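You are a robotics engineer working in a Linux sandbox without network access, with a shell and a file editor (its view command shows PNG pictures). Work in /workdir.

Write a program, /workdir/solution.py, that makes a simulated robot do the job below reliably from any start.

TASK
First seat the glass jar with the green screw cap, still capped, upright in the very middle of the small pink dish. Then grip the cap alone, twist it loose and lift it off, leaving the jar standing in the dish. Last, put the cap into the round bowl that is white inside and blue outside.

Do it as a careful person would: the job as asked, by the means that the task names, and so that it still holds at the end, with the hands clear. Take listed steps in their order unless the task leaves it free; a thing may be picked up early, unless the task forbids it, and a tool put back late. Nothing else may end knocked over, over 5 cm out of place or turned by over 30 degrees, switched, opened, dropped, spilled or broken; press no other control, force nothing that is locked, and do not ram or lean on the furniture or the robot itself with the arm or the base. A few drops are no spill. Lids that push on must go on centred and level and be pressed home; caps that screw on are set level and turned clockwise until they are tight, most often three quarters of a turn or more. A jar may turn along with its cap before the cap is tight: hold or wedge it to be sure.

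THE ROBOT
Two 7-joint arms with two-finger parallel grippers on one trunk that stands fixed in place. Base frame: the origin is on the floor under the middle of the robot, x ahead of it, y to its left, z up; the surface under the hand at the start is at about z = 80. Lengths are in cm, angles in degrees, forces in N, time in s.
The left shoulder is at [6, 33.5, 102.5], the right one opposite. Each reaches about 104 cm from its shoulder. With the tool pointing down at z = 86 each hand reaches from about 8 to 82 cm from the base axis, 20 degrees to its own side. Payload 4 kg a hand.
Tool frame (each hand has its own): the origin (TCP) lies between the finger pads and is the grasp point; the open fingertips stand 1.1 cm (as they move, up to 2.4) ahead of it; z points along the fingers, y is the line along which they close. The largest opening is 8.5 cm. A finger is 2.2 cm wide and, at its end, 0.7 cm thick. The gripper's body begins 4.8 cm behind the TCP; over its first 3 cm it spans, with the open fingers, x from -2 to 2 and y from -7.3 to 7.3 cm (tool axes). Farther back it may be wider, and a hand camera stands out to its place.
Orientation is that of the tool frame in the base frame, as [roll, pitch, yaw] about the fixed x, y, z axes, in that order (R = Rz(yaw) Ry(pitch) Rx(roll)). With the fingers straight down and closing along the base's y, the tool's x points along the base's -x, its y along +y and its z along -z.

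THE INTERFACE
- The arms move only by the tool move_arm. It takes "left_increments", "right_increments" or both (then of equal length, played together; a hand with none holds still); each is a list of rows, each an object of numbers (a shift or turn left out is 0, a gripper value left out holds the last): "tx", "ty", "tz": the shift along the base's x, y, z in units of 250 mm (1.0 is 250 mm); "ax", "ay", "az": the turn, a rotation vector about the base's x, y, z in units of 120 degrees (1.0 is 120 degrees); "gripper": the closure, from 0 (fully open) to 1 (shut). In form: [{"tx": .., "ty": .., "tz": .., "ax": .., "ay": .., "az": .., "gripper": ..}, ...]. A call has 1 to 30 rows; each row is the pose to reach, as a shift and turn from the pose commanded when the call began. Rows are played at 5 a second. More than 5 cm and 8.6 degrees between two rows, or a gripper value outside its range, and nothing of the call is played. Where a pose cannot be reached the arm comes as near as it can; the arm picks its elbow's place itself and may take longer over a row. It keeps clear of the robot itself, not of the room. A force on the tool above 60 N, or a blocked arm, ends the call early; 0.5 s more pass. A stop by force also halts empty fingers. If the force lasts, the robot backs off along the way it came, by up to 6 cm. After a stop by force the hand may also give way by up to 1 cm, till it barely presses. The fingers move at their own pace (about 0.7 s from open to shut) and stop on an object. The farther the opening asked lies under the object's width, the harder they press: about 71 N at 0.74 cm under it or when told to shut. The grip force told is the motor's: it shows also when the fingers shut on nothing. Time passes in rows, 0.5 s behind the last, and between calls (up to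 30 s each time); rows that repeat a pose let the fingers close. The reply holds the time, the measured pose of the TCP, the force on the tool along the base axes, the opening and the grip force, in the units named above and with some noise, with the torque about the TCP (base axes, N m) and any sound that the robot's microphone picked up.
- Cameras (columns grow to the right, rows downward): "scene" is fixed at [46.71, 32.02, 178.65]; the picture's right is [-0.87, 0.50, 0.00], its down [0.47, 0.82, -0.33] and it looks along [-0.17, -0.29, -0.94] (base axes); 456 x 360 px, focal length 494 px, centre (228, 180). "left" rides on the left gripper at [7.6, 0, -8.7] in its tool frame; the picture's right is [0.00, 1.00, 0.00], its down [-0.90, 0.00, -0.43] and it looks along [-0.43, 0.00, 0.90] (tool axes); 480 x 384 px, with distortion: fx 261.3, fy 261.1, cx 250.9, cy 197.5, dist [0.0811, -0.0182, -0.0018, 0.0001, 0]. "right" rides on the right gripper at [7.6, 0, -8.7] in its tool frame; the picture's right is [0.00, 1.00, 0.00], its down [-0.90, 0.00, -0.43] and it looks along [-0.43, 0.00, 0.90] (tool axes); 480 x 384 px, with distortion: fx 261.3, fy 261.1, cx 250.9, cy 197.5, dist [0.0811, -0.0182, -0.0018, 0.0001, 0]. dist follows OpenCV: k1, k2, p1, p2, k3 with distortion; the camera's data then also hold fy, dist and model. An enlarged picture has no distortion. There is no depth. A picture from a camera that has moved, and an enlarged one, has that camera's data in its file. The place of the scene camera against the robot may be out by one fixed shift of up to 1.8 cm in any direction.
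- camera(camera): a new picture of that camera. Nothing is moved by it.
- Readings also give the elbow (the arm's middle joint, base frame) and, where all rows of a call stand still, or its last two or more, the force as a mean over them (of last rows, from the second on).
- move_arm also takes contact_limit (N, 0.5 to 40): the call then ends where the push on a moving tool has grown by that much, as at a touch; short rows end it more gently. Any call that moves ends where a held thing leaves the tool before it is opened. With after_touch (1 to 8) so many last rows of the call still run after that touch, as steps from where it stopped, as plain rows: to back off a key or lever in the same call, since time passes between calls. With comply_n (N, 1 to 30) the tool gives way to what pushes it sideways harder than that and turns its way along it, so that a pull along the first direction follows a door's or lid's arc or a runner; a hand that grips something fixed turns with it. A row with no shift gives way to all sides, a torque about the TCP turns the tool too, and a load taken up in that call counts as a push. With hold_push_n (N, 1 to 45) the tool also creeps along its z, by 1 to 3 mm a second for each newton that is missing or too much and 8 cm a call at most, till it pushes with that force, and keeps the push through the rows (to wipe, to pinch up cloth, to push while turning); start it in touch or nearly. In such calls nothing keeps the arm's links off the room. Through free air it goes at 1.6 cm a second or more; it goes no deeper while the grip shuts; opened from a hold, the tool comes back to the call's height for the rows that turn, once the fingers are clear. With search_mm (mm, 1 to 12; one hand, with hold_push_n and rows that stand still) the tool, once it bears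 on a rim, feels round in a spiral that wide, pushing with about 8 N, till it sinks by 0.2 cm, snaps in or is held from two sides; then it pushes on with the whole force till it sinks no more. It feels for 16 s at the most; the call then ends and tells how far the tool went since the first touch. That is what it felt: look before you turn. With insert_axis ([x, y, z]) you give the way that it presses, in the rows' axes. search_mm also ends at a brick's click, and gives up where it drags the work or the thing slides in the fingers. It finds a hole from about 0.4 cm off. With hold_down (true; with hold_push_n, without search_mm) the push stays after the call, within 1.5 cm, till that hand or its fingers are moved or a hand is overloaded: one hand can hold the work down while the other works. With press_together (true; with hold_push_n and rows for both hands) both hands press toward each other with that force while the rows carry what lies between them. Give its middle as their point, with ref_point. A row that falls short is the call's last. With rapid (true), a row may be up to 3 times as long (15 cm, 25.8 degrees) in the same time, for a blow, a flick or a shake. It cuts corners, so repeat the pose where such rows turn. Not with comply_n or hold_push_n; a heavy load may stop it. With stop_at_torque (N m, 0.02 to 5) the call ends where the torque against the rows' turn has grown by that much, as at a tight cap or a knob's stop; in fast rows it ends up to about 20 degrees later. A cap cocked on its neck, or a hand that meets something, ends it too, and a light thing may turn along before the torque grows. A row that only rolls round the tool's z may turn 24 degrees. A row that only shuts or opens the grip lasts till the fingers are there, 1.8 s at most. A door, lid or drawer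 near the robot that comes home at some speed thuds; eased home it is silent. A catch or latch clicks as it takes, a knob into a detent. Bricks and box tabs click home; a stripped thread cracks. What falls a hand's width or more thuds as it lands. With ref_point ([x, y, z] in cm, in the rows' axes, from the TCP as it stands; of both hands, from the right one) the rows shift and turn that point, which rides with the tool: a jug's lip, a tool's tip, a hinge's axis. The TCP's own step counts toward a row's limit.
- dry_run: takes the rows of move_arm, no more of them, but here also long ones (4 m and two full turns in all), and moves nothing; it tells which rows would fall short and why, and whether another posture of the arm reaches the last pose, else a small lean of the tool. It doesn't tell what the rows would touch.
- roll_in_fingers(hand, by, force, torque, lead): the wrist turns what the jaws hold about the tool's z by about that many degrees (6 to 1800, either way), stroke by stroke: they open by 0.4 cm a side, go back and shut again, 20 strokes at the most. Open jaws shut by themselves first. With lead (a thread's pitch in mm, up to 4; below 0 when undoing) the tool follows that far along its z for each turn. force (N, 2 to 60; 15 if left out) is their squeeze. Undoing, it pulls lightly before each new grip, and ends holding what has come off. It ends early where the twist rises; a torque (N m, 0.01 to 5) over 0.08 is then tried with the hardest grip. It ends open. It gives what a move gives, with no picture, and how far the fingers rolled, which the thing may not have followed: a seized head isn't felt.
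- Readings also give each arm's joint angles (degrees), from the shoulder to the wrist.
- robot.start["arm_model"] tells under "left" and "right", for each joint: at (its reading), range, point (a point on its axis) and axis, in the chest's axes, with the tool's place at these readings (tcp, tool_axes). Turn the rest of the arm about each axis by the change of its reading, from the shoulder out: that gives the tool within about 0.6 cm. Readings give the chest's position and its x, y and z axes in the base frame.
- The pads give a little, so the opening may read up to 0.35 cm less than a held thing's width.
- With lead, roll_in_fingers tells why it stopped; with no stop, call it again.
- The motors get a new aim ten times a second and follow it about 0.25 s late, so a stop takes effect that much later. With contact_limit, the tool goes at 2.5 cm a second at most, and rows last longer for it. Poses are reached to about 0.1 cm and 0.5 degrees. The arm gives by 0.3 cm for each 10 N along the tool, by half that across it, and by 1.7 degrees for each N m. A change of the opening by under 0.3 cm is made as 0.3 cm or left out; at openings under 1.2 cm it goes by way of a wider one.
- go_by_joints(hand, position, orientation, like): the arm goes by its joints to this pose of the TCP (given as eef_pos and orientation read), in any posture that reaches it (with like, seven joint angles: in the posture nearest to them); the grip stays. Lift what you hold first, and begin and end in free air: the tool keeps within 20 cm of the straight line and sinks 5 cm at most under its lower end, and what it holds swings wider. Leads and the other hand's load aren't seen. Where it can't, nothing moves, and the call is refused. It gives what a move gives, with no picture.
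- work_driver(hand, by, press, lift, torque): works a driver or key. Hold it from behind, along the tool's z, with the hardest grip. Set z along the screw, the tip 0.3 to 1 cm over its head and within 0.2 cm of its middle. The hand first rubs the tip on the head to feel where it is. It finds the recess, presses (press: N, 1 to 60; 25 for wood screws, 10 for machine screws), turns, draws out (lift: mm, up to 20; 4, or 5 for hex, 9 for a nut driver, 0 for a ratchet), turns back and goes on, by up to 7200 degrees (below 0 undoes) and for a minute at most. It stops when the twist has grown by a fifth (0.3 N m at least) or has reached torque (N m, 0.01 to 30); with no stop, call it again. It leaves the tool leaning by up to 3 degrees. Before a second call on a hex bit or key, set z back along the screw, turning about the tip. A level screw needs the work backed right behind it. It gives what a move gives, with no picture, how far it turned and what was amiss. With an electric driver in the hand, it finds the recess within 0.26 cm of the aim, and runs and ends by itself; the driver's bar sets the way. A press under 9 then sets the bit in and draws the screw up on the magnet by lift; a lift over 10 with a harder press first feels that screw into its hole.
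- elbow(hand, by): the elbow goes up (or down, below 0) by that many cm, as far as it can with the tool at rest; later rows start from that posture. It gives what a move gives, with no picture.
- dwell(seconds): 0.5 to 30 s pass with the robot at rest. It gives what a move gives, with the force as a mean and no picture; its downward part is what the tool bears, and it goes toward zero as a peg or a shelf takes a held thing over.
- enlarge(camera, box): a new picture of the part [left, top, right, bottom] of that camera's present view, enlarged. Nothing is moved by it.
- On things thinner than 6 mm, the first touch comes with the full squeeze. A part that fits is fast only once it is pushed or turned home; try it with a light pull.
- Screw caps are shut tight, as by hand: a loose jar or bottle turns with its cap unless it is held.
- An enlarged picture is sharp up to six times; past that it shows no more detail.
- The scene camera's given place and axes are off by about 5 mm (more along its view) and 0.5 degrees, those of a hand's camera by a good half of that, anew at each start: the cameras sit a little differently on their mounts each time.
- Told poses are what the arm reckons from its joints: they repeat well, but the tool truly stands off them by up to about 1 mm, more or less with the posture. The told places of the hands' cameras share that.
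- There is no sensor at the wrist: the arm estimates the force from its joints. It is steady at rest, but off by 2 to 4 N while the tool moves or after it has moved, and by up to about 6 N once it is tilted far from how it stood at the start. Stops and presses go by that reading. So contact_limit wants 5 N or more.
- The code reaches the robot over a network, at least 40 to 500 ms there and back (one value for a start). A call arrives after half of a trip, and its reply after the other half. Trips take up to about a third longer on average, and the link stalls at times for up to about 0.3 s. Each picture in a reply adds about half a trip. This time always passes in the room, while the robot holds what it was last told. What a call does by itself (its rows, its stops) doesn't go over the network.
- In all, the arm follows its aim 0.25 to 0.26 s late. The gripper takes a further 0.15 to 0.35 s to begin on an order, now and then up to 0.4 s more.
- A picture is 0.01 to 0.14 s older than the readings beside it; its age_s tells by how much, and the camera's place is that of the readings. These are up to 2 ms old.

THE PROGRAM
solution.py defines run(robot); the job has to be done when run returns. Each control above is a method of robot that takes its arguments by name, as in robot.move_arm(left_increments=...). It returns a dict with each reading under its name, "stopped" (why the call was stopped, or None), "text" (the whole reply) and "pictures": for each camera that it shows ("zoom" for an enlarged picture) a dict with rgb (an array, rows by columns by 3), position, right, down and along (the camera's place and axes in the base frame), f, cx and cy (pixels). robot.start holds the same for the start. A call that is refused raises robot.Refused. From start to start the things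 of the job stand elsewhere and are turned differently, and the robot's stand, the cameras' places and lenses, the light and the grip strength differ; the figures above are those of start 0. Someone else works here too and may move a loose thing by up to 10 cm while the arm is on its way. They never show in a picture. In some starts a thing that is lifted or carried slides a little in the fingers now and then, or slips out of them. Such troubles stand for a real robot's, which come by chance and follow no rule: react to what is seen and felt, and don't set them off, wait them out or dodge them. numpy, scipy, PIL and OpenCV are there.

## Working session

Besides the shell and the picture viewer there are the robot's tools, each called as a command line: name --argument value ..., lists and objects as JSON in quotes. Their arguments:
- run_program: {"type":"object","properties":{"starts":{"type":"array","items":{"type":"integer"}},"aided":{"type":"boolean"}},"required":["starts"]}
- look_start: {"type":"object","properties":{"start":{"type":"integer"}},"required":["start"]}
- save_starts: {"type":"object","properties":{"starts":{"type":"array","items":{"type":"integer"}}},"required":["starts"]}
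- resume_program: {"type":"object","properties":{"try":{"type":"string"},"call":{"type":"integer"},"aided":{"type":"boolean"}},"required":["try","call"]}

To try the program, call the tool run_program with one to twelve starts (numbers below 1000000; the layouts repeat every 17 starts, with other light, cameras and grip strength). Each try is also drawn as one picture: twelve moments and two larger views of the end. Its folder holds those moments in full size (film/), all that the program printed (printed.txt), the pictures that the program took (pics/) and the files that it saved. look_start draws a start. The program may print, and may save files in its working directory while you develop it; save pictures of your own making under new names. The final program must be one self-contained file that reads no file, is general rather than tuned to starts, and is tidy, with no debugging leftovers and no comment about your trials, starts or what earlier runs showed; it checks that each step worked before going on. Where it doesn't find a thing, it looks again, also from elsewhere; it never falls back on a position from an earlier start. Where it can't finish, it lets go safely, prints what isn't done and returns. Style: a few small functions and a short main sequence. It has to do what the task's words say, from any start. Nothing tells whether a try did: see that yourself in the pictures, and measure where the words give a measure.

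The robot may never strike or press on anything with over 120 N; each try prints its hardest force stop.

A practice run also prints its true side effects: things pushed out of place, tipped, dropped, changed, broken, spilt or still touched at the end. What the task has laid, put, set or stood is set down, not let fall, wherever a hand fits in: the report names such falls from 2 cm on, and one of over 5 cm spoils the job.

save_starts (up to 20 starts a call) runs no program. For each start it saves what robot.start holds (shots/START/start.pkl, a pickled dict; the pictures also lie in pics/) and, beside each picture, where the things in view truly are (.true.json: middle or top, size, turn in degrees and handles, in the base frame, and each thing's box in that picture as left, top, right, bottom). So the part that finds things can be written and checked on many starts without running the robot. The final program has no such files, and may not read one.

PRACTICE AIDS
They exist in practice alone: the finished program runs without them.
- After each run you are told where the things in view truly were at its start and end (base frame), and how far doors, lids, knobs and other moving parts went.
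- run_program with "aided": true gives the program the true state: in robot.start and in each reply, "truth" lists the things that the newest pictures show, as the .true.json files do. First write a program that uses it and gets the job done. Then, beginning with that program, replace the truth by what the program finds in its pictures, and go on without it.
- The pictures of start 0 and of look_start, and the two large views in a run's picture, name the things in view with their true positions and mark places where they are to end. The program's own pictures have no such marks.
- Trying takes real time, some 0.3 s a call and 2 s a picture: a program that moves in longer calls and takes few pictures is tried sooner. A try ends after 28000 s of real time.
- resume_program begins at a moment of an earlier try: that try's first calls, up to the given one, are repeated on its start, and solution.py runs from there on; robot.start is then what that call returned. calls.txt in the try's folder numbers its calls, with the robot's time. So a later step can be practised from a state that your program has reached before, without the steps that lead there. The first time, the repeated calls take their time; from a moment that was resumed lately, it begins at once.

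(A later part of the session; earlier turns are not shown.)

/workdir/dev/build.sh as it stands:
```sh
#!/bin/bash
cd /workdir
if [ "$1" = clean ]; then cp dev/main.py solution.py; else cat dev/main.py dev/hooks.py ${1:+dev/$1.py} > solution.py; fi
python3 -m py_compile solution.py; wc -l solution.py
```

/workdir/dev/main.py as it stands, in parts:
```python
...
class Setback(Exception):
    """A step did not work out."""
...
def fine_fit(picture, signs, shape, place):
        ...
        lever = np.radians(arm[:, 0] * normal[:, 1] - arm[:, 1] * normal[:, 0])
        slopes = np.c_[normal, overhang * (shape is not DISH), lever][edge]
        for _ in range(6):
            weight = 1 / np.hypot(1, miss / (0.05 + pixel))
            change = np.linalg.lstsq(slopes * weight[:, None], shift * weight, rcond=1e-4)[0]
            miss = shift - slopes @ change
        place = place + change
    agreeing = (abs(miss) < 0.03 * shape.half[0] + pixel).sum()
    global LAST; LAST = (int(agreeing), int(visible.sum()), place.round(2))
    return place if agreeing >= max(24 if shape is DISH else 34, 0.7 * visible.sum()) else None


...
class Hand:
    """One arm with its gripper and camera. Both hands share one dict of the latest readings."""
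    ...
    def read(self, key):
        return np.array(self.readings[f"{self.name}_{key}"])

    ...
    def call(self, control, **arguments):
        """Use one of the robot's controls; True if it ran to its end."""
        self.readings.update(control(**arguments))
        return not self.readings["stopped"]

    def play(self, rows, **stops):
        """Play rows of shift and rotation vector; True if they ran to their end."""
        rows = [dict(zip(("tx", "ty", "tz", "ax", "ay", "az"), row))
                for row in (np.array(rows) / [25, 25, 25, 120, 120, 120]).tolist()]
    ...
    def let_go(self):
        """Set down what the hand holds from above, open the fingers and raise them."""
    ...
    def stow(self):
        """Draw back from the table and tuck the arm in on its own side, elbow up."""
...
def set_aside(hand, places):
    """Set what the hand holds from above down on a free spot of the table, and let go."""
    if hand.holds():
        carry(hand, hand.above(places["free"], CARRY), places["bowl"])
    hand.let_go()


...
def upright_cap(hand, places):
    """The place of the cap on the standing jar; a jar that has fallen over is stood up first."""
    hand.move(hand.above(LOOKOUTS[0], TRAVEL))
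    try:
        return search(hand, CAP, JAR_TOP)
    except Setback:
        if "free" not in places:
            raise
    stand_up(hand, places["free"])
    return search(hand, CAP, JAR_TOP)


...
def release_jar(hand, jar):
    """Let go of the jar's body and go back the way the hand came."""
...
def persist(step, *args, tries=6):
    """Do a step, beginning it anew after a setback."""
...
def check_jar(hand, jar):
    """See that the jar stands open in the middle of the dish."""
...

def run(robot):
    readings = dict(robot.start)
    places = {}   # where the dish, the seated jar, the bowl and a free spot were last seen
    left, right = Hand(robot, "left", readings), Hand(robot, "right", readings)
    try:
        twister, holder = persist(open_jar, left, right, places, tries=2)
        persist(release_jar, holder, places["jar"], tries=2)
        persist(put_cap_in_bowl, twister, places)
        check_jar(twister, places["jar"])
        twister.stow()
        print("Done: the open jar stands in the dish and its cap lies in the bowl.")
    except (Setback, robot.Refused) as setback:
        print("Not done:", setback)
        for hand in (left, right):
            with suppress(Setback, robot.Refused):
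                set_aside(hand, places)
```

```bash
cd /workdir; cp dev/main.py dev/main_v4.py; python3 - <<'E'
p='dev/main.py'; s=open(p).read()
def rep(a,b):
    global s
    assert s.count(a)==1,(s.count(a),a); s=s.replace(a,b)
rep("    global LAST; LAST = (int(agreeing), int(visible.sum()), place.round(2))\n","")
rep('''        self.readings.update(control(**arguments))
        return not self.readings["stopped"]
''','''        try:
            self.readings.update(control(**arguments))
        except self.robot.Refused as refusal:
            raise Setback(refusal) from refusal
        return not self.readings["stopped"]
''')
rep('''    except Setback:
        twister.let_go()
        release_jar(holder, jar)
''','''    except Setback:
        with suppress(Setback):
            twister.let_go()
        release_jar(holder, jar)
''')
i=s.index("def run(robot):")
s=s[:i]+'''def give_up(hands, places, steps_done, reason):
    """Let go safely and tell what is left to do."""
    steps = ["seat the jar in the dish", "twist its cap off", "put the cap into the bowl",
             "see that the jar is still seated and draw back"]
    print(f"Giving up: {reason}. Not done: {'; '.join(steps[steps_done:])}.")
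    for hand in hands:
        with suppress(Setback):
            set_aside(hand, places)


def run(robot):
    readings = dict(robot.start)
    left, right = Hand(robot, "left", readings), Hand(robot, "right", readings)
    places = {}   # where the dish, the seated jar, the bowl and a free spot were last seen
    steps_done = 0
    try:
        twister, holder = persist(open_jar, left, right, places, tries=2)
        steps_done = 2
        persist(release_jar, holder, places["jar"], tries=2)
        persist(put_cap_in_bowl, twister, places)
        steps_done = 3
        check_jar(twister, places["jar"])
        twister.stow()
        print("Done: the open jar stands in the dish and its cap lies in the bowl.")
    except Setback as setback:
        give_up((left, right), places, max(steps_done, int("jar" in places)), setback)
'''
open(p,'w').write(s)
E
dev/build.sh clean; python3 -m pyflakes solution.py 2>&1 | head; cat runs/025_start2/calls.txt | sed -n '85,108p' | cut -c1-150; cat dev/stage3.py
```

```text
783 solution.py
python3.13: No module named pyflakes
85 170.5 s move_arm
86 171.8 s move_arm
87 175.1 s move_arm
88 177.1 s move_arm
89 179.5 s move_arm
90 180.8 s move_arm
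91 183.2 s move_arm
92 185.1 s move_arm
93 186.3 s move_arm
94 188.8 s move_arm
95 190.6 s move_arm
96 192.8 s move_arm
97 199.5 s go_by_joints
98 203.2 s move_arm
99 204.2 s elbow
100 208.8 s move_arm
101 210.1 s move_arm
102 210.2 s camera
103 211.2 s move_arm
104 211.3 s camera
105 216.1 s move_arm
106 219.6 s move_arm
107 220.9 s move_arm
108 223.7 s move_arm

# ======== STAGE: let the jar fall near the dish once, then recover and seat it
_carry = carry
_k = [0]
def _thing(n): return [x for x in _T['truth'] if x['name'] == n and 'centre' in x]
def carry(hand, goal, bowl):
    d = _thing('jewellery dish')
    if not d or apart(goal, d[0]['centre']) > 2 or _k[0]:
        return _carry(hand, goal, bowl)
    dist = np.roll([6.5, 2, 5, 1, 3.5, 7.5], int(goal[0] * 7) % 6)[0]; _k[0] += 1
    u = (hand.pose()[:2] - goal[:2]) / apart(hand.pose(), goal)
    _carry(hand, np.r_[goal[:2] + u * dist, goal[2:]], bowl)
    hand.grip(0); hand.shut = True
    hand.call(hand.robot.dwell, seconds=2)
    hand.robot.camera(camera='scene')
    print('STAGED drop at', dist, _truth())
    raise Setback('staged')
def share_work(*a): print('SEATED', _truth()); raise SystemExit
_run2 = run
def run(robot):
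    try: _run2(robot)
    except SystemExit: pass
```

run_program --starts '[1001,1002,1003,1004,1005,1006,1007,1008,1009,1010]'

```text
start 1001: the program ran to its end; ended at 241 s after 113 calls; force stops 0; side effects: none; picture: runs/026_start1001/film.png
truly, at the start (base frame, cm): mint jar middle [45.3, 0.3, 85.4], turned 174.0 degrees; jewellery dish top [48.6, 21.0, 80.3], turned 53.0 degrees; lid middle [45.3, 0.3, 90.4], turned 174.0 degrees; cereal bowl top [41.9, -16.7, 80.8], turned 102.0 degrees; cereal bowl middle [41.9, -16.7, 83.4], turned 102.0 degrees; jewellery dish middle [48.6, 21.0, 80.9], turned 53.0 degrees; arcade game left button middle [38.5, -32.0, 88.2], slid to -0.0 (shut 0.0, open 0.3); calculator divide key middle [43.7, 32.9, 82.4], slid to -0.0 (shut 0.0, open 0.2); calculator times key middle [40.5, 32.9, 82.4], slid to -0.0 (shut 0.0, open 0.2); arcade game right button middle [38.5, -36.5, 88.2], slid to -0.0 (shut 0.0, open 0.3); calculator nine key middle [43.7, 36.3, 82.4], slid to -0.0 (shut 0.0, open 0.2); arcade game middle [47.5, -42.0, 101.3], turned -90.0 degrees; calculator minus key middle [37.3, 32.9, 82.4], slid to -0.0 (shut 0.0, open 0.2); calculator six key middle [40.5, 36.3, 82.4], slid to -0.0 (shut 0.0, open 0.2); calculator eight key middle [43.7, 39.7, 82.4], slid to -0.0 (shut 0.0, open 0.2); calculator plus key middle [34.1, 32.9, 82.4], slid to -0.0 (shut 0.0, open 0.2)
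truly, at the end (base frame, cm): mint jar middle [48.7, 21.1, 85.8], turned -133.0 degrees; lid middle [42.2, -17.0, 81.5], turned 59.0 degrees; cereal bowl top [41.8, -16.9, 80.8], turned 102.0 degrees; arcade game right button middle [38.5, -36.5, 88.2], slid to -0.0 (shut 0.0, open 0.3); arcade game left button middle [38.5, -32.0, 88.2], slid to -0.0 (shut 0.0, open 0.3); arcade game start button middle [38.5, -44.0, 88.2], slid to -0.0 (shut 0.0, open 0.3); arcade game middle [47.5, -42.0, 101.3], turned -90.0 degrees; arcade game fire button middle [38.5, -51.5, 88.2], slid to -0.0 (shut 0.0, open 0.3); calculator clear key middle [34.1, 43.1, 82.4], slid to -0.0 (shut 0.0, open 0.2); calculator zero key middle [34.1, 39.7, 82.4], slid to -0.0 (shut 0.0, open 0.2); calculator equals key middle [34.1, 36.3, 82.4], slid to -0.0 (shut 0.0, open 0.2); arcade game switch middle [32.0, -52.0, 83.7], turned to -0.0 degrees (shut 0.0, open 50.0); calculator one key middle [37.3, 43.1, 82.4], slid to -0.0 (shut 0.0, open 0.2); calculator two key middle [37.3, 39.7, 82.4], slid to -0.0 (shut 0.0, open 0.2); calculator plus key middle [34.1, 32.9, 82.4], slid to -0.0 (shut 0.0, open 0.2); calculator three key middle [37.3, 36.3, 82.4], slid to -0.0 (shut 0.0, open 0.2)
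truly, parts that move: arcade game left button slides from 0 (shut) to 3 (open) mm: -0 at the start, -0 to -0 on the way, -0 at the end; calculator divide key slides from 0 (shut) to 2 (open) mm: -0 at the start, -0 to -0 on the way, -0 at the end; calculator times key slides from 0 (shut) to 2 (open) mm: -0 at the start, -0 to -0 on the way, -0 at the end; arcade game right button slides from 0 (shut) to 3 (open) mm: -0 at the start, -0 to -0 on the way, -0 at the end; calculator nine key slides from 0 (shut) to 2 (open) mm: -0 at the start, -0 to -0 on the way, -0 at the end; calculator minus key slides from 0 (shut) to 2 (open) mm: -0 at the start, -0 to -0 on the way, -0 at the end; calculator six key slides from 0 (shut) to 2 (open) mm: -0 at the start, -0 to -0 on the way, -0 at the end; calculator eight key slides from 0 (shut) to 2 (open) mm: -0 at the start, -0 to -0 on the way, -0 at the end
Done: the open jar stands in the dish and its cap lies in the bowl.

start 1002: the program ran to its end; ended at 223 s after 118 calls; force stops 0; side effects: none; picture: runs/026_start1002/film.png
truly, at the start (base frame, cm): mint jar middle [31.0, -10.1, 85.4], turned -2.0 degrees; jewellery dish top [38.7, 12.9, 80.3], turned -6.0 degrees; lid middle [31.0, -10.1, 90.4], turned -2.0 degrees; cereal bowl top [59.3, -7.5, 80.8], turned -150.0 degrees; jewellery dish middle [38.7, 12.9, 80.9], turned -6.0 degrees; arcade game middle [47.5, -42.0, 101.3], turned -90.0 degrees; arcade game left button middle [38.5, -32.0, 88.2], slid to -0.0 (shut 0.0, open 0.3); arcade game right button middle [38.5, -36.5, 88.2], slid to -0.0 (shut 0.0, open 0.3); cereal bowl middle [59.3, -7.5, 83.4], turned -150.0 degrees; calculator divide key middle [43.7, 32.9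, 82.4], slid to -0.0 (shut 0.0, open 0.2); calculator times key middle [40.5, 32.9, 82.4], slid to -0.0 (shut 0.0, open 0.2); calculator minus key middle [37.3, 32.9, 82.4], slid to -0.0 (shut 0.0, open 0.2); arcade game start button middle [38.5, -44.0, 88.2], slid to -0.0 (shut 0.0, open 0.3); calculator plus key middle [34.1, 32.9, 82.4], slid to -0.0 (shut 0.0, open 0.2); calculator nine key middle [43.7, 36.3, 82.4], slid to -0.0 (shut 0.0, open 0.2); calculator six key middle [40.5, 36.3, 82.4], slid to -0.0 (shut 0.0, open 0.2)
truly, at the end (base frame, cm): mint jar middle [38.9, 12.7, 85.8], turned -6.0 degrees; lid middle [59.6, -7.6, 81.5], turned -54.0 degrees; cereal bowl top [59.3, -7.5, 80.8], turned -150.0 degrees; arcade game right button middle [38.5, -36.5, 88.2], slid to -0.0 (shut 0.0, open 0.3); arcade game left button middle [38.5, -32.0, 88.2], slid to -0.0 (shut 0.0, open 0.3); arcade game start button middle [38.5, -44.0, 88.2], slid to -0.0 (shut 0.0, open 0.3); arcade game middle [47.5, -42.0, 101.3], turned -90.0 degrees; arcade game fire button middle [38.5, -51.5, 88.2], slid to -0.0 (shut 0.0, open 0.3); calculator clear key middle [34.1, 43.1, 82.4], slid to -0.0 (shut 0.0, open 0.2); calculator zero key middle [34.1, 39.7, 82.4], slid to -0.0 (shut 0.0, open 0.2); calculator equals key middle [34.1, 36.3, 82.4], slid to -0.0 (shut 0.0, open 0.2); arcade game switch middle [32.0, -52.0, 83.7], turned to -0.0 degrees (shut 0.0, open 50.0); calculator one key middle [37.3, 43.1, 82.4], slid to -0.0 (shut 0.0, open 0.2); calculator two key middle [37.3, 39.7, 82.4], slid to -0.0 (shut 0.0, open 0.2); calculator plus key middle [34.1, 32.9, 82.4], slid to -0.0 (shut 0.0, open 0.2); calculator three key middle [37.3, 36.3, 82.4], slid to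 -0.0 (shut 0.0, open 0.2)
truly, parts that move: arcade game left button slides from 0 (shut) to 3 (open) mm: -0 at the start, -0 to -0 on the way, -0 at the end; arcade game right button slides from 0 (shut) to 3 (open) mm: -0 at the start, -0 to -0 on the way, -0 at the end; calculator divide key slides from 0 (shut) to 2 (open) mm: -0 at the start, -0 to -0 on the way, -0 at the end; calculator times key slides from 0 (shut) to 2 (open) mm: -0 at the start, -0 to -0 on the way, -0 at the end; calculator minus key slides from 0 (shut) to 2 (open) mm: -0 at the start, -0 to -0 on the way, -0 at the end; arcade game start button slides from 0 (shut) to 3 (open) mm: -0 at the start, -0 to -0 on the way, -0 at the end; calculator plus key slides from 0 (shut) to 2 (open) mm: -0 at the start, -0 to -0 on the way, -0 at the end; calculator nine key slides from 0 (shut) to 2 (open) mm: -0 at the start, -0 to -0 on the way, -0 at the end
Done: the open jar stands in the dish and its cap lies in the bowl.

start 1003: the program ran to its end; ended at 230 s after 113 calls; force stops 0; side effects: none; picture: runs/026_start1003/film.png
truly, at the start (base frame, cm): mint jar middle [30.1, 22.6, 85.4], turned -1.0 degrees; jewellery dish top [60.3, 15.0, 80.3], turned 35.0 degrees; lid middle [30.1, 22.6, 90.4], turned -1.0 degrees; cereal bowl top [36.3, 5.8, 80.8], turned 25.0 degrees; calculator seven key middle [43.7, 43.1, 82.4], slid to -0.0 (shut 0.0, open 0.2); cereal bowl middle [36.3, 5.8, 83.4], turned 25.0 degrees; calculator four key middle [40.5, 43.1, 82.4], slid to -0.0 (shut 0.0, open 0.2); calculator eight key middle [43.7, 39.7, 82.4], slid to -0.0 (shut 0.0, open 0.2); calculator one key middle [37.3, 43.1, 82.4], slid to -0.0 (shut 0.0,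 open 0.2); calculator five key middle [40.5, 39.7, 82.4], slid to -0.0 (shut 0.0, open 0.2); calculator two key middle [37.3, 39.7, 82.4], slid to -0.0 (shut 0.0, open 0.2); calculator nine key middle [43.7, 36.3, 82.4], slid to -0.0 (shut 0.0, open 0.2); calculator clear key middle [34.1, 43.1, 82.4], slid to -0.0 (shut 0.0, open 0.2); calculator six key middle [40.5, 36.3, 82.4], slid to -0.0 (shut 0.0, open 0.2); calculator middle [42.0, 38.0, 81.1], turned -90.0 degrees; calculator zero key middle [34.1, 39.7, 82.4], slid to -0.0 (shut 0.0, open 0.2)
truly, at the end (base frame, cm): mint jar middle [60.4, 15.1, 85.8], turned 35.0 degrees; lid middle [36.6, 5.5, 81.5], turned -145.0 degrees; cereal bowl top [36.3, 5.7, 80.8], turned 24.0 degrees; arcade game right button middle [38.5, -36.5, 88.2], slid to -0.0 (shut 0.0, open 0.3); arcade game left button middle [38.5, -32.0, 88.2], slid to -0.0 (shut 0.0, open 0.3); arcade game start button middle [38.5, -44.0, 88.2], slid to -0.0 (shut 0.0, open 0.3); arcade game middle [47.5, -42.0, 101.3], turned -90.0 degrees; arcade game fire button middle [38.5, -51.5, 88.2], slid to -0.0 (shut 0.0, open 0.3); calculator clear key middle [34.1, 43.1, 82.4], slid to -0.0 (shut 0.0, open 0.2); calculator zero key middle [34.1, 39.7, 82.4], slid to -0.0 (shut 0.0, open 0.2); calculator equals key middle [34.1, 36.3, 82.4], slid to -0.0 (shut 0.0, open 0.2); arcade game switch middle [32.0, -52.0, 83.7], turned to -0.0 degrees (shut 0.0, open 50.0); calculator one key middle [37.3, 43.1, 82.4], slid to -0.0 (shut 0.0, open 0.2); calculator two key middle [37.3, 39.7, 82.4], slid to -0.0 (shut 0.0, open 0.2); calculator plus key middle [34.1, 32.9, 82.4], slid to -0.0 (shut 0.0, open 0.2); calculator three key middle [37.3, 36.3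, 82.4], slid to -0.0 (shut 0.0, open 0.2)
truly, parts that move: calculator seven key slides from 0 (shut) to 2 (open) mm: -0 at the start, -0 to -0 on the way, -0 at the end; calculator four key slides from 0 (shut) to 2 (open) mm: -0 at the start, -0 to -0 on the way, -0 at the end; calculator eight key slides from 0 (shut) to 2 (open) mm: -0 at the start, -0 to -0 on the way, -0 at the end; calculator one key slides from 0 (shut) to 2 (open) mm: -0 at the start, -0 to -0 on the way, -0 at the end; calculator five key slides from 0 (shut) to 2 (open) mm: -0 at the start, -0 to -0 on the way, -0 at the end; calculator two key slides from 0 (shut) to 2 (open) mm: -0 at the start, -0 to -0 on the way, -0 at the end; calculator nine key slides from 0 (shut) to 2 (open) mm: -0 at the start, -0 to -0 on the way, -0 at the end; calculator clear key slides from 0 (shut) to 2 (open) mm: -0 at the start, -0 to -0 on the way, -0 at the end
Done: the open jar stands in the dish and its cap lies in the bowl.

start 1004: the program ran to its end; ended at 254 s after 116 calls; force stops 0; side effects: none; picture: runs/026_start1004/film.png
truly, at the start (base frame, cm): mint jar middle [34.4, 5.2, 85.4], turned 2.0 degrees; jewellery dish top [53.0, 4.7, 80.3], turned 82.0 degrees; lid middle [34.4, 5.2, 90.4], turned 2.0 degrees; cereal bowl top [49.7, -13.5, 80.8], turned -149.0 degrees; arcade game left button middle [38.5, -32.0, 88.2], slid to -0.0 (shut 0.0, open 0.3); cereal bowl middle [49.7, -13.5, 83.4], turned -149.0 degrees; arcade game middle [47.5, -42.0, 101.3], turned -90.0 degrees; arcade game right button middle [38.5, -36.5, 88.2], slid to -0.0 (shut 0.0, open 0.3); calculator times key middle [40.5, 32.9, 82.4], slid to -0.0 (shut 0.0, open 0.2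); calculator divide key middle [43.7, 32.9, 82.4], slid to -0.0 (shut 0.0, open 0.2); calculator minus key middle [37.3, 32.9, 82.4], slid to -0.0 (shut 0.0, open 0.2); calculator plus key middle [34.1, 32.9, 82.4], slid to -0.0 (shut 0.0, open 0.2); calculator six key middle [40.5, 36.3, 82.4], slid to -0.0 (shut 0.0, open 0.2); calculator nine key middle [43.7, 36.3, 82.4], slid to -0.0 (shut 0.0, open 0.2); calculator three key middle [37.3, 36.3, 82.4], slid to -0.0 (shut 0.0, open 0.2); calculator equals key middle [34.1, 36.3, 82.4], slid to -0.0 (shut 0.0, open 0.2)
truly, at the end (base frame, cm): mint jar middle [53.0, 4.7, 85.8], turned 84.0 degrees; lid middle [49.8, -13.4, 81.5], turned 22.0 degrees; cereal bowl top [49.7, -13.5, 80.8], turned -149.0 degrees; arcade game right button middle [38.5, -36.5, 88.2], slid to -0.0 (shut 0.0, open 0.3); arcade game left button middle [38.5, -32.0, 88.2], slid to -0.0 (shut 0.0, open 0.3); arcade game start button middle [38.5, -44.0, 88.2], slid to -0.0 (shut 0.0, open 0.3); arcade game middle [47.5, -42.0, 101.3], turned -90.0 degrees; arcade game fire button middle [38.5, -51.5, 88.2], slid to -0.0 (shut 0.0, open 0.3); calculator clear key middle [34.1, 43.1, 82.4], slid to -0.0 (shut 0.0, open 0.2); calculator zero key middle [34.1, 39.7, 82.4], slid to -0.0 (shut 0.0, open 0.2); calculator equals key middle [34.1, 36.3, 82.4], slid to -0.0 (shut 0.0, open 0.2); arcade game switch middle [32.0, -52.0, 83.7], turned to -0.0 degrees (shut 0.0, open 50.0); calculator one key middle [37.3, 43.1, 82.4], slid to -0.0 (shut 0.0, open 0.2); calculator two key middle [37.3, 39.7, 82.4], slid to -0.0 (shut 0.0, open 0.2); calculator plus key middle [34.1, 32.9, 82.4], slid to -0.0 (shut 0.0, open 0.2); calculator three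 key middle [37.3, 36.3, 82.4], slid to -0.0 (shut 0.0, open 0.2)
truly, parts that move: arcade game left button slides from 0 (shut) to 3 (open) mm: -0 at the start, -0 to -0 on the way, -0 at the end; arcade game right button slides from 0 (shut) to 3 (open) mm: -0 at the start, -0 to -0 on the way, -0 at the end; calculator times key slides from 0 (shut) to 2 (open) mm: -0 at the start, -0 to -0 on the way, -0 at the end; calculator divide key slides from 0 (shut) to 2 (open) mm: -0 at the start, -0 to -0 on the way, -0 at the end; calculator minus key slides from 0 (shut) to 2 (open) mm: -0 at the start, -0 to -0 on the way, -0 at the end; calculator plus key slides from 0 (shut) to 2 (open) mm: -0 at the start, -0 to -0 on the way, -0 at the end; calculator six key slides from 0 (shut) to 2 (open) mm: -0 at the start, -0 to -0 on the way, -0 at the end; calculator nine key slides from 0 (shut) to 2 (open) mm: -0 at the start, -0 to -0 on the way, -0 at the end
Done: the open jar stands in the dish and its cap lies in the bowl.

start 1005: the program ran to its end; ended at 255 s after 136 calls; force stops 0; side effects: none; picture: runs/026_start1005/film.png
truly, at the start (base frame, cm): mint jar middle [39.6, 5.2, 85.4], turned 11.0 degrees; jewellery dish top [44.1, 21.9, 80.3], turned -17.0 degrees; lid middle [39.6, 5.2, 90.4], turned 11.0 degrees; cereal bowl top [60.6, -12.2, 80.8], turned 107.0 degrees; calculator plus key middle [39.1, 32.9, 82.4], slid to -0.0 (shut 0.0, open 0.2); calculator minus key middle [42.3, 32.9, 82.4], slid to -0.0 (shut 0.0, open 0.2); calculator times key middle [45.5, 32.9, 82.4], slid to -0.0 (shut 0.0, open 0.2); calculator equals key middle [39.1, 36.3, 82.4], slid to -0.0 (shut 0.0, open 0.2); jewellery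 dish middle [44.1, 21.9, 80.9], turned -17.0 degrees; calculator three key middle [42.3, 36.3, 82.4], slid to -0.0 (shut 0.0, open 0.2); calculator divide key middle [48.7, 32.9, 82.4], slid to -0.0 (shut 0.0, open 0.2); calculator six key middle [45.5, 36.3, 82.4], slid to -0.0 (shut 0.0, open 0.2); calculator zero key middle [39.1, 39.7, 82.4], slid to -0.0 (shut 0.0, open 0.2); calculator nine key middle [48.7, 36.3, 82.4], slid to -0.0 (shut 0.0, open 0.2); calculator two key middle [42.3, 39.7, 82.4], slid to -0.0 (shut 0.0, open 0.2); arcade game left button middle [43.5, -32.0, 88.2], slid to -0.0 (shut 0.0, open 0.3)
truly, at the end (base frame, cm): mint jar middle [44.3, 22.0, 85.8], turned 13.0 degrees; lid middle [60.7, -12.3, 81.5], turned -161.0 degrees; cereal bowl top [60.6, -12.1, 80.8], turned 107.0 degrees; arcade game right button middle [43.5, -36.5, 88.2], slid to -0.0 (shut 0.0, open 0.3); arcade game left button middle [43.5, -32.0, 88.2], slid to -0.0 (shut 0.0, open 0.3); arcade game start button middle [43.5, -44.0, 88.2], slid to -0.0 (shut 0.0, open 0.3); arcade game fire button middle [43.5, -51.5, 88.2], slid to -0.0 (shut 0.0, open 0.3); arcade game middle [52.5, -42.0, 101.3], turned -90.0 degrees; calculator clear key middle [39.1, 43.1, 82.4], slid to -0.0 (shut 0.0, open 0.2); calculator zero key middle [39.1, 39.7, 82.4], slid to -0.0 (shut 0.0, open 0.2); arcade game switch middle [37.0, -52.0, 83.7], turned to -0.0 degrees (shut 0.0, open 50.0); calculator equals key middle [39.1, 36.3, 82.4], slid to -0.0 (shut 0.0, open 0.2); calculator plus key middle [39.1, 32.9, 82.4], slid to -0.0 (shut 0.0, open 0.2); calculator one key middle [42.3, 43.1, 82.4], slid to -0.0 (shut 0.0, open 0.2); calculator two key middle [42.3, 39.7, 82.4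], slid to -0.0 (shut 0.0, open 0.2); calculator three key middle [42.3, 36.3, 82.4], slid to -0.0 (shut 0.0, open 0.2)
truly, parts that move: calculator plus key slides from 0 (shut) to 2 (open) mm: -0 at the start, -0 to -0 on the way, -0 at the end; calculator minus key slides from 0 (shut) to 2 (open) mm: -0 at the start, -0 to -0 on the way, -0 at the end; calculator times key slides from 0 (shut) to 2 (open) mm: -0 at the start, -0 to -0 on the way, -0 at the end; calculator equals key slides from 0 (shut) to 2 (open) mm: -0 at the start, -0 to -0 on the way, -0 at the end; calculator three key slides from 0 (shut) to 2 (open) mm: -0 at the start, -0 to -0 on the way, -0 at the end; calculator divide key slides from 0 (shut) to 2 (open) mm: -0 at the start, -0 to -0 on the way, -0 at the end; calculator six key slides from 0 (shut) to 2 (open) mm: -0 at the start, -0 to -0 on the way, -0 at the end; calculator zero key slides from 0 (shut) to 2 (open) mm: -0 at the start, -0 to -0 on the way, -0 at the end
Trying again: stopped in row 4 (left hand): the held thing left the tool; the commanded pose is now the measured one
Done: the open jar stands in the dish and its cap lies in the bowl.

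start 1006: the program ran to its end; ended at 376 s after 201 calls; force stops 0; side effects: none; picture: runs/026_start1006/film.png
truly, at the start (base frame, cm): mint jar middle [44.8, 13.7, 85.4], turned 43.0 degrees; jewellery dish top [26.2, 22.1, 80.3], turned -172.0 degrees; lid middle [44.8, 13.7, 90.4], turned 43.0 degrees; cereal bowl top [50.4, -10.0, 80.8], turned 180.0 degrees; calculator eight key middle [38.7, 39.7, 82.4], slid to -0.0 (shut 0.0, open 0.2); calculator seven key middle [38.7, 43.1, 82.4], slid to -0.0 (shut 0.0, open 0.2); calculator nine key middle [38.7, 36.3, 82.4], slid to -0.0 (shut 0.0, open 0.2); calculator divide key middle [38.7, 32.9, 82.4], slid to -0.0 (shut 0.0, open 0.2); calculator five key middle [35.5, 39.7, 82.4], slid to -0.0 (shut 0.0, open 0.2); calculator four key middle [35.5, 43.1, 82.4], slid to -0.0 (shut 0.0, open 0.2); calculator six key middle [35.5, 36.3, 82.4], slid to -0.0 (shut 0.0, open 0.2); calculator middle [37.0, 38.0, 81.1], turned -90.0 degrees; calculator times key middle [35.5, 32.9, 82.4], slid to -0.0 (shut 0.0, open 0.2); calculator two key middle [32.3, 39.7, 82.4], slid to -0.0 (shut 0.0, open 0.2); calculator one key middle [32.3, 43.1, 82.4], slid to -0.0 (shut 0.0, open 0.2); calculator three key middle [32.3, 36.3, 82.4], slid to -0.0 (shut 0.0, open 0.2)
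truly, at the end (base frame, cm): mint jar middle [26.1, 22.1, 85.8], turned 39.0 degrees; lid middle [50.5, -10.1, 81.5], turned 6.0 degrees; cereal bowl top [50.4, -10.0, 80.8], turned 180.0 degrees; arcade game middle [42.5, -42.0, 101.3], turned -90.0 degrees; arcade game right button middle [33.5, -36.5, 88.2], slid to -0.0 (shut 0.0, open 0.3); arcade game left button middle [33.5, -32.0, 88.2], slid to -0.0 (shut 0.0, open 0.3); arcade game start button middle [33.5, -44.0, 88.2], slid to -0.0 (shut 0.0, open 0.3); arcade game fire button middle [33.5, -51.5, 88.2], slid to -0.0 (shut 0.0, open 0.3); calculator clear key middle [29.1, 43.1, 82.4], slid to -0.0 (shut 0.0, open 0.2); calculator zero key middle [29.1, 39.7, 82.4], slid to -0.0 (shut 0.0, open 0.2); calculator equals key middle [29.1, 36.3, 82.4], slid to -0.0 (shut 0.0, open 0.2); calculator one key middle [32.3, 43.1, 82.4], slid to -0.0 (shut 0.0, open 0.2); calculator two key middle [32.3, 39.7, 82.4], slid to -0.0 (shut 0.0, open 0.2); calculator three key middle [32.3, 36.3, 82.4], slid to -0.0 (shut 0.0, open 0.2); calculator plus key middle [29.1, 32.9, 82.4], slid to -0.0 (shut 0.0, open 0.2); arcade game switch middle [27.0, -52.0, 83.7], turned to -0.0 degrees (shut 0.0, open 50.0)
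truly, parts that move: calculator eight key slides from 0 (shut) to 2 (open) mm: -0 at the start, -0 to -0 on the way, -0 at the end; calculator seven key slides from 0 (shut) to 2 (open) mm: -0 at the start, -0 to -0 on the way, -0 at the end; calculator nine key slides from 0 (shut) to 2 (open) mm: -0 at the start, -0 to -0 on the way, -0 at the end; calculator divide key slides from 0 (shut) to 2 (open) mm: -0 at the start, -0 to -0 on the way, -0 at the end; calculator five key slides from 0 (shut) to 2 (open) mm: -0 at the start, -0 to -0 on the way, -0 at the end; calculator four key slides from 0 (shut) to 2 (open) mm: -0 at the start, -0 to -0 on the way, -0 at the end; calculator six key slides from 0 (shut) to 2 (open) mm: -0 at the start, -0 to -0 on the way, -0 at the end; calculator times key slides from 0 (shut) to 2 (open) mm: -0 at the start, -0 to -0 on the way, -0 at the end
Trying again: the jar does not go down into the dish
Trying again: stopped in row 3 (left hand): the held thing left the tool; the commanded pose is now the measured one
Done: the open jar stands in the dish and its cap lies in the bowl.

start 1007: the program ran to its end; ended at 268 s after 117 calls; force stops 0; side effects: none; picture: runs/026_start1007/film.png
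truly, at the start (base frame, cm): mint jar middle [43.8, -2.3, 85.4], turned 92.0 degrees; jewellery dish top [48.9, 14.4, 80.3], turned 105.0 degrees; lid middle [43.8, -2.3, 90.4], turned 92.0 degrees; cereal bowl top [36.7, -17.8, 80.8], turned -133.0 degrees; arcade game left button middle [38.5, -37.0, 88.2], slid to -0.0 (shut 0.0, open 0.3); cereal bowl middle [36.7, -17.8, 83.4], turned -133.0 degrees; arcade game right button middle [38.5, -41.5, 88.2], slid to -0.0 (shut 0.0, open 0.3); arcade game middle [47.5, -47.0, 101.3], turned -90.0 degrees; jewellery dish middle [48.9, 14.4, 80.9], turned 105.0 degrees; calculator divide key middle [43.7, 27.9, 82.4], slid to -0.0 (shut 0.0, open 0.2); calculator times key middle [40.5, 27.9, 82.4], slid to -0.0 (shut 0.0, open 0.2); arcade game start button middle [38.5, -49.0, 88.2], slid to -0.0 (shut 0.0, open 0.3); calculator minus key middle [37.3, 27.9, 82.4], slid to -0.0 (shut 0.0, open 0.2); calculator plus key middle [34.1, 27.9, 82.4], slid to -0.0 (shut 0.0, open 0.2); calculator nine key middle [43.7, 31.3, 82.4], slid to -0.0 (shut 0.0, open 0.2); calculator six key middle [40.5, 31.3, 82.4], slid to -0.0 (shut 0.0, open 0.2)
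truly, at the end (base frame, cm): mint jar middle [48.8, 14.7, 85.8], turned -160.0 degrees; lid middle [37.0, -17.9, 81.5], turned 29.0 degrees; cereal bowl top [36.7, -17.8, 80.8], turned -133.0 degrees; arcade game left button middle [38.5, -37.0, 88.2], slid to -0.0 (shut 0.0, open 0.3); arcade game right button middle [38.5, -41.5, 88.2], slid to -0.0 (shut 0.0, open 0.3); arcade game start button middle [38.5, -49.0, 88.2], slid to -0.0 (shut 0.0, open 0.3); arcade game middle [47.5, -47.0, 101.3], turned -90.0 degrees; calculator clear key middle [34.1, 38.1, 82.4], slid to -0.0 (shut 0.0, open 0.2); calculator zero key middle [34.1, 34.7, 82.4], slid to -0.0 (shut 0.0, open 0.2); calculator one key middle [37.3, 38.1, 82.4], slid to -0.0 (shut 0.0, open 0.2); calculator equals key middle [34.1, 31.3, 82.4], slid to -0.0 (shut 0.0, open 0.2); calculator two key middle [37.3, 34.7, 82.4], slid to -0.0 (shut 0.0, open 0.2); calculator four key middle [40.5, 38.1, 82.4], slid to -0.0 (shut 0.0, open 0.2); calculator three key middle [37.3, 31.3, 82.4], slid to -0.0 (shut 0.0, open 0.2); calculator plus key middle [34.1, 27.9, 82.4], slid to -0.0 (shut 0.0, open 0.2); calculator five key middle [40.5, 34.7, 82.4], slid to -0.0 (shut 0.0, open 0.2)
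truly, parts that move: arcade game left button slides from 0 (shut) to 3 (open) mm: -0 at the start, -0 to -0 on the way, -0 at the end; arcade game right button slides from 0 (shut) to 3 (open) mm: -0 at the start, -0 to -0 on the way, -0 at the end; calculator divide key slides from 0 (shut) to 2 (open) mm: -0 at the start, -0 to -0 on the way, -0 at the end; calculator times key slides from 0 (shut) to 2 (open) mm: -0 at the start, -0 to -0 on the way, -0 at the end; arcade game start button slides from 0 (shut) to 3 (open) mm: -0 at the start, -0 to -0 on the way, -0 at the end; calculator minus key slides from 0 (shut) to 2 (open) mm: -0 at the start, -0 to -0 on the way, -0 at the end; calculator plus key slides from 0 (shut) to 2 (open) mm: -0 at the start, -0 to -0 on the way, -0 at the end; calculator nine key slides from 0 (shut) to 2 (open) mm: -0 at the start, -0 to -0 on the way, -0 at the end
Done: the open jar stands in the dish and its cap lies in the bowl.

start 1008: the program ran to its end; ended at 256 s after 114 calls; force stops 0; side effects: none; picture: runs/026_start1008/film.png
truly, at the start (base frame, cm): mint jar middle [47.9, 7.2, 85.4], turned 65.0 degrees; jewellery dish top [53.6, 19.2, 80.3], turned 86.0 degrees; lid middle [47.9, 7.2, 90.4], turned 65.0 degrees; cereal bowl top [36.7, -7.9, 80.8], turned 8.0 degrees; cereal bowl middle [36.7, -7.9, 83.4], turned 8.0 degrees; arcade game left button middle [38.5, -27.0, 88.2], slid to -0.0 (shut 0.0, open 0.3); arcade game right button middle [38.5, -31.5, 88.2], slid to -0.0 (shut 0.0, open 0.3); arcade game middle [47.5, -37.0, 101.3], turned -90.0 degrees; jewellery dish middle [53.6, 19.2, 80.9], turned 86.0 degrees; calculator times key middle [40.5, 37.9, 82.4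], slid to -0.0 (shut 0.0, open 0.2); calculator divide key middle [43.7, 37.9, 82.4], slid to -0.0 (shut 0.0, open 0.2); calculator minus key middle [37.3, 37.9, 82.4], slid to -0.0 (shut 0.0, open 0.2); calculator plus key middle [34.1, 37.9, 82.4], slid to -0.0 (shut 0.0, open 0.2); calculator six key middle [40.5, 41.3, 82.4], slid to -0.0 (shut 0.0, open 0.2); calculator nine key middle [43.7, 41.3, 82.4], slid to -0.0 (shut 0.0, open 0.2); calculator three key middle [37.3, 41.3, 82.4], slid to -0.0 (shut 0.0, open 0.2)
truly, at the end (base frame, cm): mint jar middle [53.5, 19.2, 85.8], turned 150.0 degrees; lid middle [36.9, -8.1, 81.5], turned -21.0 degrees; cereal bowl top [36.7, -8.0, 80.8], turned 8.0 degrees; arcade game start button middle [38.5, -39.0, 88.2], slid to -0.0 (shut 0.0, open 0.3); arcade game right button middle [38.5, -31.5, 88.2], slid to -0.0 (shut 0.0, open 0.3); arcade game middle [47.5, -37.0, 101.3], turned -90.0 degrees; arcade game fire button middle [38.5, -46.5, 88.2], slid to -0.0 (shut 0.0, open 0.3); arcade game left button middle [38.5, -27.0, 88.2], slid to -0.0 (shut 0.0, open 0.3); arcade game switch middle [32.0, -47.0, 83.7], turned to -0.0 degrees (shut 0.0, open 50.0); calculator equals key middle [34.1, 41.3, 82.4], slid to -0.0 (shut 0.0, open 0.2); calculator zero key middle [34.1, 44.7, 82.4], slid to -0.0 (shut 0.0, open 0.2); calculator plus key middle [34.1, 37.9, 82.4], slid to -0.0 (shut 0.0, open 0.2); calculator clear key middle [34.1, 48.1, 82.4], slid to -0.0 (shut 0.0, open 0.2); calculator three key middle [37.3, 41.3, 82.4], slid to -0.0 (shut 0.0, open 0.2); calculator two key middle [37.3, 44.7, 82.4], slid to -0.0 (shut 0.0, open 0.2); calculator minus key middle [37.3, 37.9, 82.4], slid to -0.0 (shut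 0.0, open 0.2)
truly, parts that move: arcade game left button slides from 0 (shut) to 3 (open) mm: -0 at the start, -0 to -0 on the way, -0 at the end; arcade game right button slides from 0 (shut) to 3 (open) mm: -0 at the start, -0 to -0 on the way, -0 at the end; calculator times key slides from 0 (shut) to 2 (open) mm: -0 at the start, -0 to -0 on the way, -0 at the end; calculator divide key slides from 0 (shut) to 2 (open) mm: -0 at the start, -0 to -0 on the way, -0 at the end; calculator minus key slides from 0 (shut) to 2 (open) mm: -0 at the start, -0 to -0 on the way, -0 at the end; calculator plus key slides from 0 (shut) to 2 (open) mm: -0 at the start, -0 to -0 on the way, -0 at the end; calculator six key slides from 0 (shut) to 2 (open) mm: -0 at the start, -0 to -0 on the way, -0 at the end; calculator nine key slides from 0 (shut) to 2 (open) mm: -0 at the start, -0 to -0 on the way, -0 at the end
Done: the open jar stands in the dish and its cap lies in the bowl.

start 1009: the program ran to its end; ended at 258 s after 115 calls; force stops 0; side effects: none; picture: runs/026_start1009/film.png
truly, at the start (base frame, cm): mint jar middle [35.8, 6.8, 85.4], turned 29.0 degrees; jewellery dish top [64.7, 27.0, 80.3], turned -143.0 degrees; lid middle [35.8, 6.8, 90.4], turned 29.0 degrees; cereal bowl top [53.3, -8.2, 80.8], turned 54.0 degrees; arcade game left button middle [43.5, -27.0, 88.2], slid to -0.0 (shut 0.0, open 0.3); cereal bowl middle [53.3, -8.2, 83.4], turned 54.0 degrees; calculator times key middle [45.5, 37.9, 82.4], slid to -0.0 (shut 0.0, open 0.2); calculator minus key middle [42.3, 37.9, 82.4], slid to -0.0 (shut 0.0, open 0.2); calculator divide key middle [48.7, 37.9, 82.4], slid to -0.0 (shut 0.0, open 0.2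); calculator plus key middle [39.1, 37.9, 82.4], slid to -0.0 (shut 0.0, open 0.2); arcade game right button middle [43.5, -31.5, 88.2], slid to -0.0 (shut 0.0, open 0.3); calculator six key middle [45.5, 41.3, 82.4], slid to -0.0 (shut 0.0, open 0.2); calculator three key middle [42.3, 41.3, 82.4], slid to -0.0 (shut 0.0, open 0.2); calculator nine key middle [48.7, 41.3, 82.4], slid to -0.0 (shut 0.0, open 0.2); calculator equals key middle [39.1, 41.3, 82.4], slid to -0.0 (shut 0.0, open 0.2); arcade game middle [52.5, -37.0, 101.3], turned -90.0 degrees
truly, at the end (base frame, cm): mint jar middle [64.7, 27.1, 85.8], turned 64.0 degrees; lid middle [53.7, -8.2, 81.5], turned -110.0 degrees; cereal bowl top [53.3, -8.1, 80.8], turned 54.0 degrees; arcade game right button middle [43.5, -31.5, 88.2], slid to -0.0 (shut 0.0, open 0.3); arcade game left button middle [43.5, -27.0, 88.2], slid to -0.0 (shut 0.0, open 0.3); arcade game switch middle [37.0, -47.0, 83.7], turned to -0.0 degrees (shut 0.0, open 50.0); arcade game middle [52.5, -37.0, 101.3], turned -90.0 degrees; calculator equals key middle [39.1, 41.3, 82.4], slid to -0.0 (shut 0.0, open 0.2); calculator zero key middle [39.1, 44.7, 82.4], slid to -0.0 (shut 0.0, open 0.2); calculator plus key middle [39.1, 37.9, 82.4], slid to -0.0 (shut 0.0, open 0.2); calculator clear key middle [39.1, 48.1, 82.4], slid to -0.0 (shut 0.0, open 0.2); calculator three key middle [42.3, 41.3, 82.4], slid to -0.0 (shut 0.0, open 0.2); calculator two key middle [42.3, 44.7, 82.4], slid to -0.0 (shut 0.0, open 0.2); calculator minus key middle [42.3, 37.9, 82.4], slid to -0.0 (shut 0.0, open 0.2); calculator one key middle [42.3, 48.1, 82.4], slid to -0.0 (shut 0.0, open 0.2); calculator six key middle [45.5, 41.3, 82.4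], slid to -0.0 (shut 0.0, open 0.2)
truly, parts that move: arcade game left button slides from 0 (shut) to 3 (open) mm: -0 at the start, -0 to -0 on the way, -0 at the end; calculator times key slides from 0 (shut) to 2 (open) mm: -0 at the start, -0 to -0 on the way, -0 at the end; calculator minus key slides from 0 (shut) to 2 (open) mm: -0 at the start, -0 to -0 on the way, -0 at the end; calculator divide key slides from 0 (shut) to 2 (open) mm: -0 at the start, -0 to -0 on the way, -0 at the end; calculator plus key slides from 0 (shut) to 2 (open) mm: -0 at the start, -0 to -0 on the way, -0 at the end; arcade game right button slides from 0 (shut) to 3 (open) mm: -0 at the start, -0 to -0 on the way, -0 at the end; calculator six key slides from 0 (shut) to 2 (open) mm: -0 at the start, -0 to -0 on the way, -0 at the end; calculator three key slides from 0 (shut) to 2 (open) mm: -0 at the start, -0 to -0 on the way, -0 at the end
Done: the open jar stands in the dish and its cap lies in the bowl.

start 1010: the program ran to its end; ended at 240 s after 119 calls; force stops 0; side effects: none; picture: runs/026_start1010/film.png
truly, at the start (base frame, cm): mint jar middle [25.7, -12.1, 85.4], turned 116.0 degrees; jewellery dish top [38.8, 16.9, 80.3], turned -47.0 degrees; lid middle [25.7, -12.1, 90.4], turned 116.0 degrees; cereal bowl top [45.6, -11.0, 80.8], turned -117.0 degrees; jewellery dish middle [38.8, 16.9, 80.9], turned -47.0 degrees; arcade game left button middle [33.5, -32.0, 88.2], slid to -0.0 (shut 0.0, open 0.3); cereal bowl middle [45.6, -11.0, 83.4], turned -117.0 degrees; arcade game right button middle [33.5, -36.5, 88.2], slid to -0.0 (shut 0.0, open 0.3); arcade game middle [42.5, -42.0, 101.3], turned -90.0 degrees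; arcade game start button middle [33.5, -44.0, 88.2], slid to -0.0 (shut 0.0, open 0.3); calculator divide key middle [38.7, 32.9, 82.4], slid to -0.0 (shut 0.0, open 0.2); calculator times key middle [35.5, 32.9, 82.4], slid to -0.0 (shut 0.0, open 0.2); calculator minus key middle [32.3, 32.9, 82.4], slid to -0.0 (shut 0.0, open 0.2); calculator nine key middle [38.7, 36.3, 82.4], slid to -0.0 (shut 0.0, open 0.2); calculator plus key middle [29.1, 32.9, 82.4], slid to -0.0 (shut 0.0, open 0.2); calculator six key middle [35.5, 36.3, 82.4], slid to -0.0 (shut 0.0, open 0.2)
truly, at the end (base frame, cm): mint jar middle [38.9, 16.8, 85.8], turned -144.0 degrees; lid middle [45.7, -11.0, 81.5], turned 167.0 degrees; cereal bowl top [45.6, -11.0, 80.8], turned -117.0 degrees; arcade game middle [42.5, -42.0, 101.3], turned -90.0 degrees; arcade game right button middle [33.5, -36.5, 88.2], slid to -0.0 (shut 0.0, open 0.3); arcade game left button middle [33.5, -32.0, 88.2], slid to -0.0 (shut 0.0, open 0.3); arcade game start button middle [33.5, -44.0, 88.2], slid to -0.0 (shut 0.0, open 0.3); arcade game fire button middle [33.5, -51.5, 88.2], slid to -0.0 (shut 0.0, open 0.3); calculator clear key middle [29.1, 43.1, 82.4], slid to -0.0 (shut 0.0, open 0.2); calculator zero key middle [29.1, 39.7, 82.4], slid to -0.0 (shut 0.0, open 0.2); calculator equals key middle [29.1, 36.3, 82.4], slid to -0.0 (shut 0.0, open 0.2); calculator one key middle [32.3, 43.1, 82.4], slid to -0.0 (shut 0.0, open 0.2); calculator two key middle [32.3, 39.7, 82.4], slid to -0.0 (shut 0.0, open 0.2); calculator three key middle [32.3, 36.3, 82.4], slid to -0.0 (shut 0.0, open 0.2); calculator plus key middle [29.1, 32.9, 82.4], slid to -0.0 (shut 0.0, open 0.2); arcade game switch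 middle [27.0, -52.0, 83.7], turned to -0.0 degrees (shut 0.0, open 50.0)
truly, parts that move: arcade game left button slides from 0 (shut) to 3 (open) mm: -0 at the start, -0 to -0 on the way, -0 at the end; arcade game right button slides from 0 (shut) to 3 (open) mm: -0 at the start, -0 to -0 on the way, -0 at the end; arcade game start button slides from 0 (shut) to 3 (open) mm: -0 at the start, -0 to -0 on the way, -0 at the end; calculator divide key slides from 0 (shut) to 2 (open) mm: -0 at the start, -0 to -0 on the way, -0 at the end; calculator times key slides from 0 (shut) to 2 (open) mm: -0 at the start, -0 to -0 on the way, -0 at the end; calculator minus key slides from 0 (shut) to 2 (open) mm: -0 at the start, -0 to -0 on the way, -0 at the end; calculator nine key slides from 0 (shut) to 2 (open) mm: -0 at the start, -0 to -0 on the way, -0 at the end; calculator plus key slides from 0 (shut) to 2 (open) mm: -0 at the start, -0 to -0 on the way, -0 at the end
Done: the open jar stands in the dish and its cap lies in the bowl.
```

```bash
cd /workdir; cp solution.py dev/solution_026.py; ls runs/026_start1006 runs/026_start1006/pics runs/026_start1006/film | head -150 | tr '\n' ' '; echo; sed -n '30,100p' runs/026_start1006/calls.txt | tr '\n' ';'; cat dev/pic.py
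```

```text
runs/026_start1006: calls.txt film film.png pics printed.txt solution.py  runs/026_start1006/film: 00_0s.png 01_24s.png 02_48s.png 03_70s.png 04_92s.png 05_116s.png 06_137s.png 07_174s.png 08_208s.png 09_249s.png 10_313s.png 11_376s.png  runs/026_start1006/pics: 000_left.json 000_left.png 000_right.json 000_right.png 000_scene.json 000_scene.png 017_left.json 017_left.png 020_left.json 020_left.png 022_left.json 022_left.png 025_left.json 025_left.png 027_left.json 027_left.png 030_left.json 030_left.png 032_left.json 032_left.png 033_left.json 033_left.png 034_left.json 034_left.png 035_scene.json 035_scene.png 037_left.json 037_left.png 040_left.json 040_left.png 043_left.json 043_left.png 047_left.json 047_left.png 054_left.json 054_left.png 085_left.json 085_left.png 086_left.json 086_left.png 087_left.json 087_left.png 088_scene.json 088_scene.png 090_left.json 090_left.png 092_left.json 092_left.png 096_left.json 096_left.png 100_left.json 100_left.png 110_left.json 110_left.png 113_left.json 113_left.png 116_left.json 116_left.png 120_left.json 120_left.png 131_left.json 131_left.png 132_left.json 132_left.png 133_left.json 133_left.png 135_scene.json 135_scene.png 137_left.json 137_left.png 139_left.json 139_left.png 143_left.json 143_left.png 146_left.json 146_left.png 152_left.json 152_left.png 157_left.json 157_left.png 160_left.json 160_left.png 161_scene.json 161_scene.png 172_left.json 172_left.png 174_left.json 174_left.png 181_right.json 181_right.png 223_right.json 223_right.png 225_right.json 225_right.png 232_right.json 232_right.png 234_right.json 234_right.png 
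30 58.7 s move_arm;31 59.0 s camera;32 60.0 s move_arm;33 63.3 s move_arm;34 63.5 s camera;35 64.6 s move_arm;36 67.6 s move_arm;37 67.8 s camera;38 70.2 s move_arm;39 71.8 s move_arm;40 74.6 s move_arm;41 75.9 s move_arm;42 76.1 s camera;43 77.6 s move_arm;44 79.2 s move_arm;45 80.2 s move_arm;46 81.8 s move_arm;47 82.7 s move_arm;48 84.3 s move_arm;49 85.3 s move_arm;50 87.0 s move_arm;51 88.0 s move_arm;52 89.6 s move_arm;53 90.7 s move_arm;54 92.3 s move_arm;55 93.5 s move_arm;56 95.2 s move_arm;57 96.3 s move_arm;58 97.9 s move_arm;59 99.0 s move_arm;60 101.0 s move_arm;61 103.1 s move_arm;62 106.4 s move_arm;63 107.7 s move_arm;64 110.4 s move_arm;65 111.7 s move_arm;66 113.5 s move_arm;67 113.7 s camera;68 114.0 s camera;69 115.1 s camera;70 115.5 s camera;71 117.7 s move_arm;72 118.0 s camera;73 120.5 s move_arm;74 120.8 s camera;75 121.9 s move_arm;76 125.0 s move_arm;77 125.3 s camera;78 126.4 s move_arm;79 129.5 s move_arm;80 129.8 s camera;81 132.2 s move_arm;82 133.7 s move_arm;83 135.6 s move_arm;84 137.2 s move_arm;85 138.9 s move_arm;86 140.6 s move_arm;87 142.0 s move_arm;88 144.2 s move_arm;89 144.4 s camera;90 146.8 s move_arm;91 147.0 s camera;92 148.1 s move_arm;93 149.1 s move_arm;94 149.3 s camera;95 150.4 s move_arm;96 153.4 s move_arm;97 153.7 s camera;98 155.8 s move_arm;99 157.3 s move_arm;100 159.4 s move_arm;"""pic.py RUN call colour [RUN call colour ...] -> overlay of the picture taken in that call"""
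from ev import *
import cv2
a=sys.argv[1:]; ims=[]
for k in range(0,len(a),3):
    c=[c for c in cams('/workdir/runs/'+a[k]) if c['n']==int(a[k+1])][0]; print(c['pic'],c['w'],c['true'])
    ims.append(ov.overlay(ov.load(c['pic'],c['w']),a[k+2]))
cv2.imwrite('/workdir/dev/a.png',cv2.resize(np.vstack(ims),None,fx=.75,fy=.75,interpolation=cv2.INTER_AREA))
```

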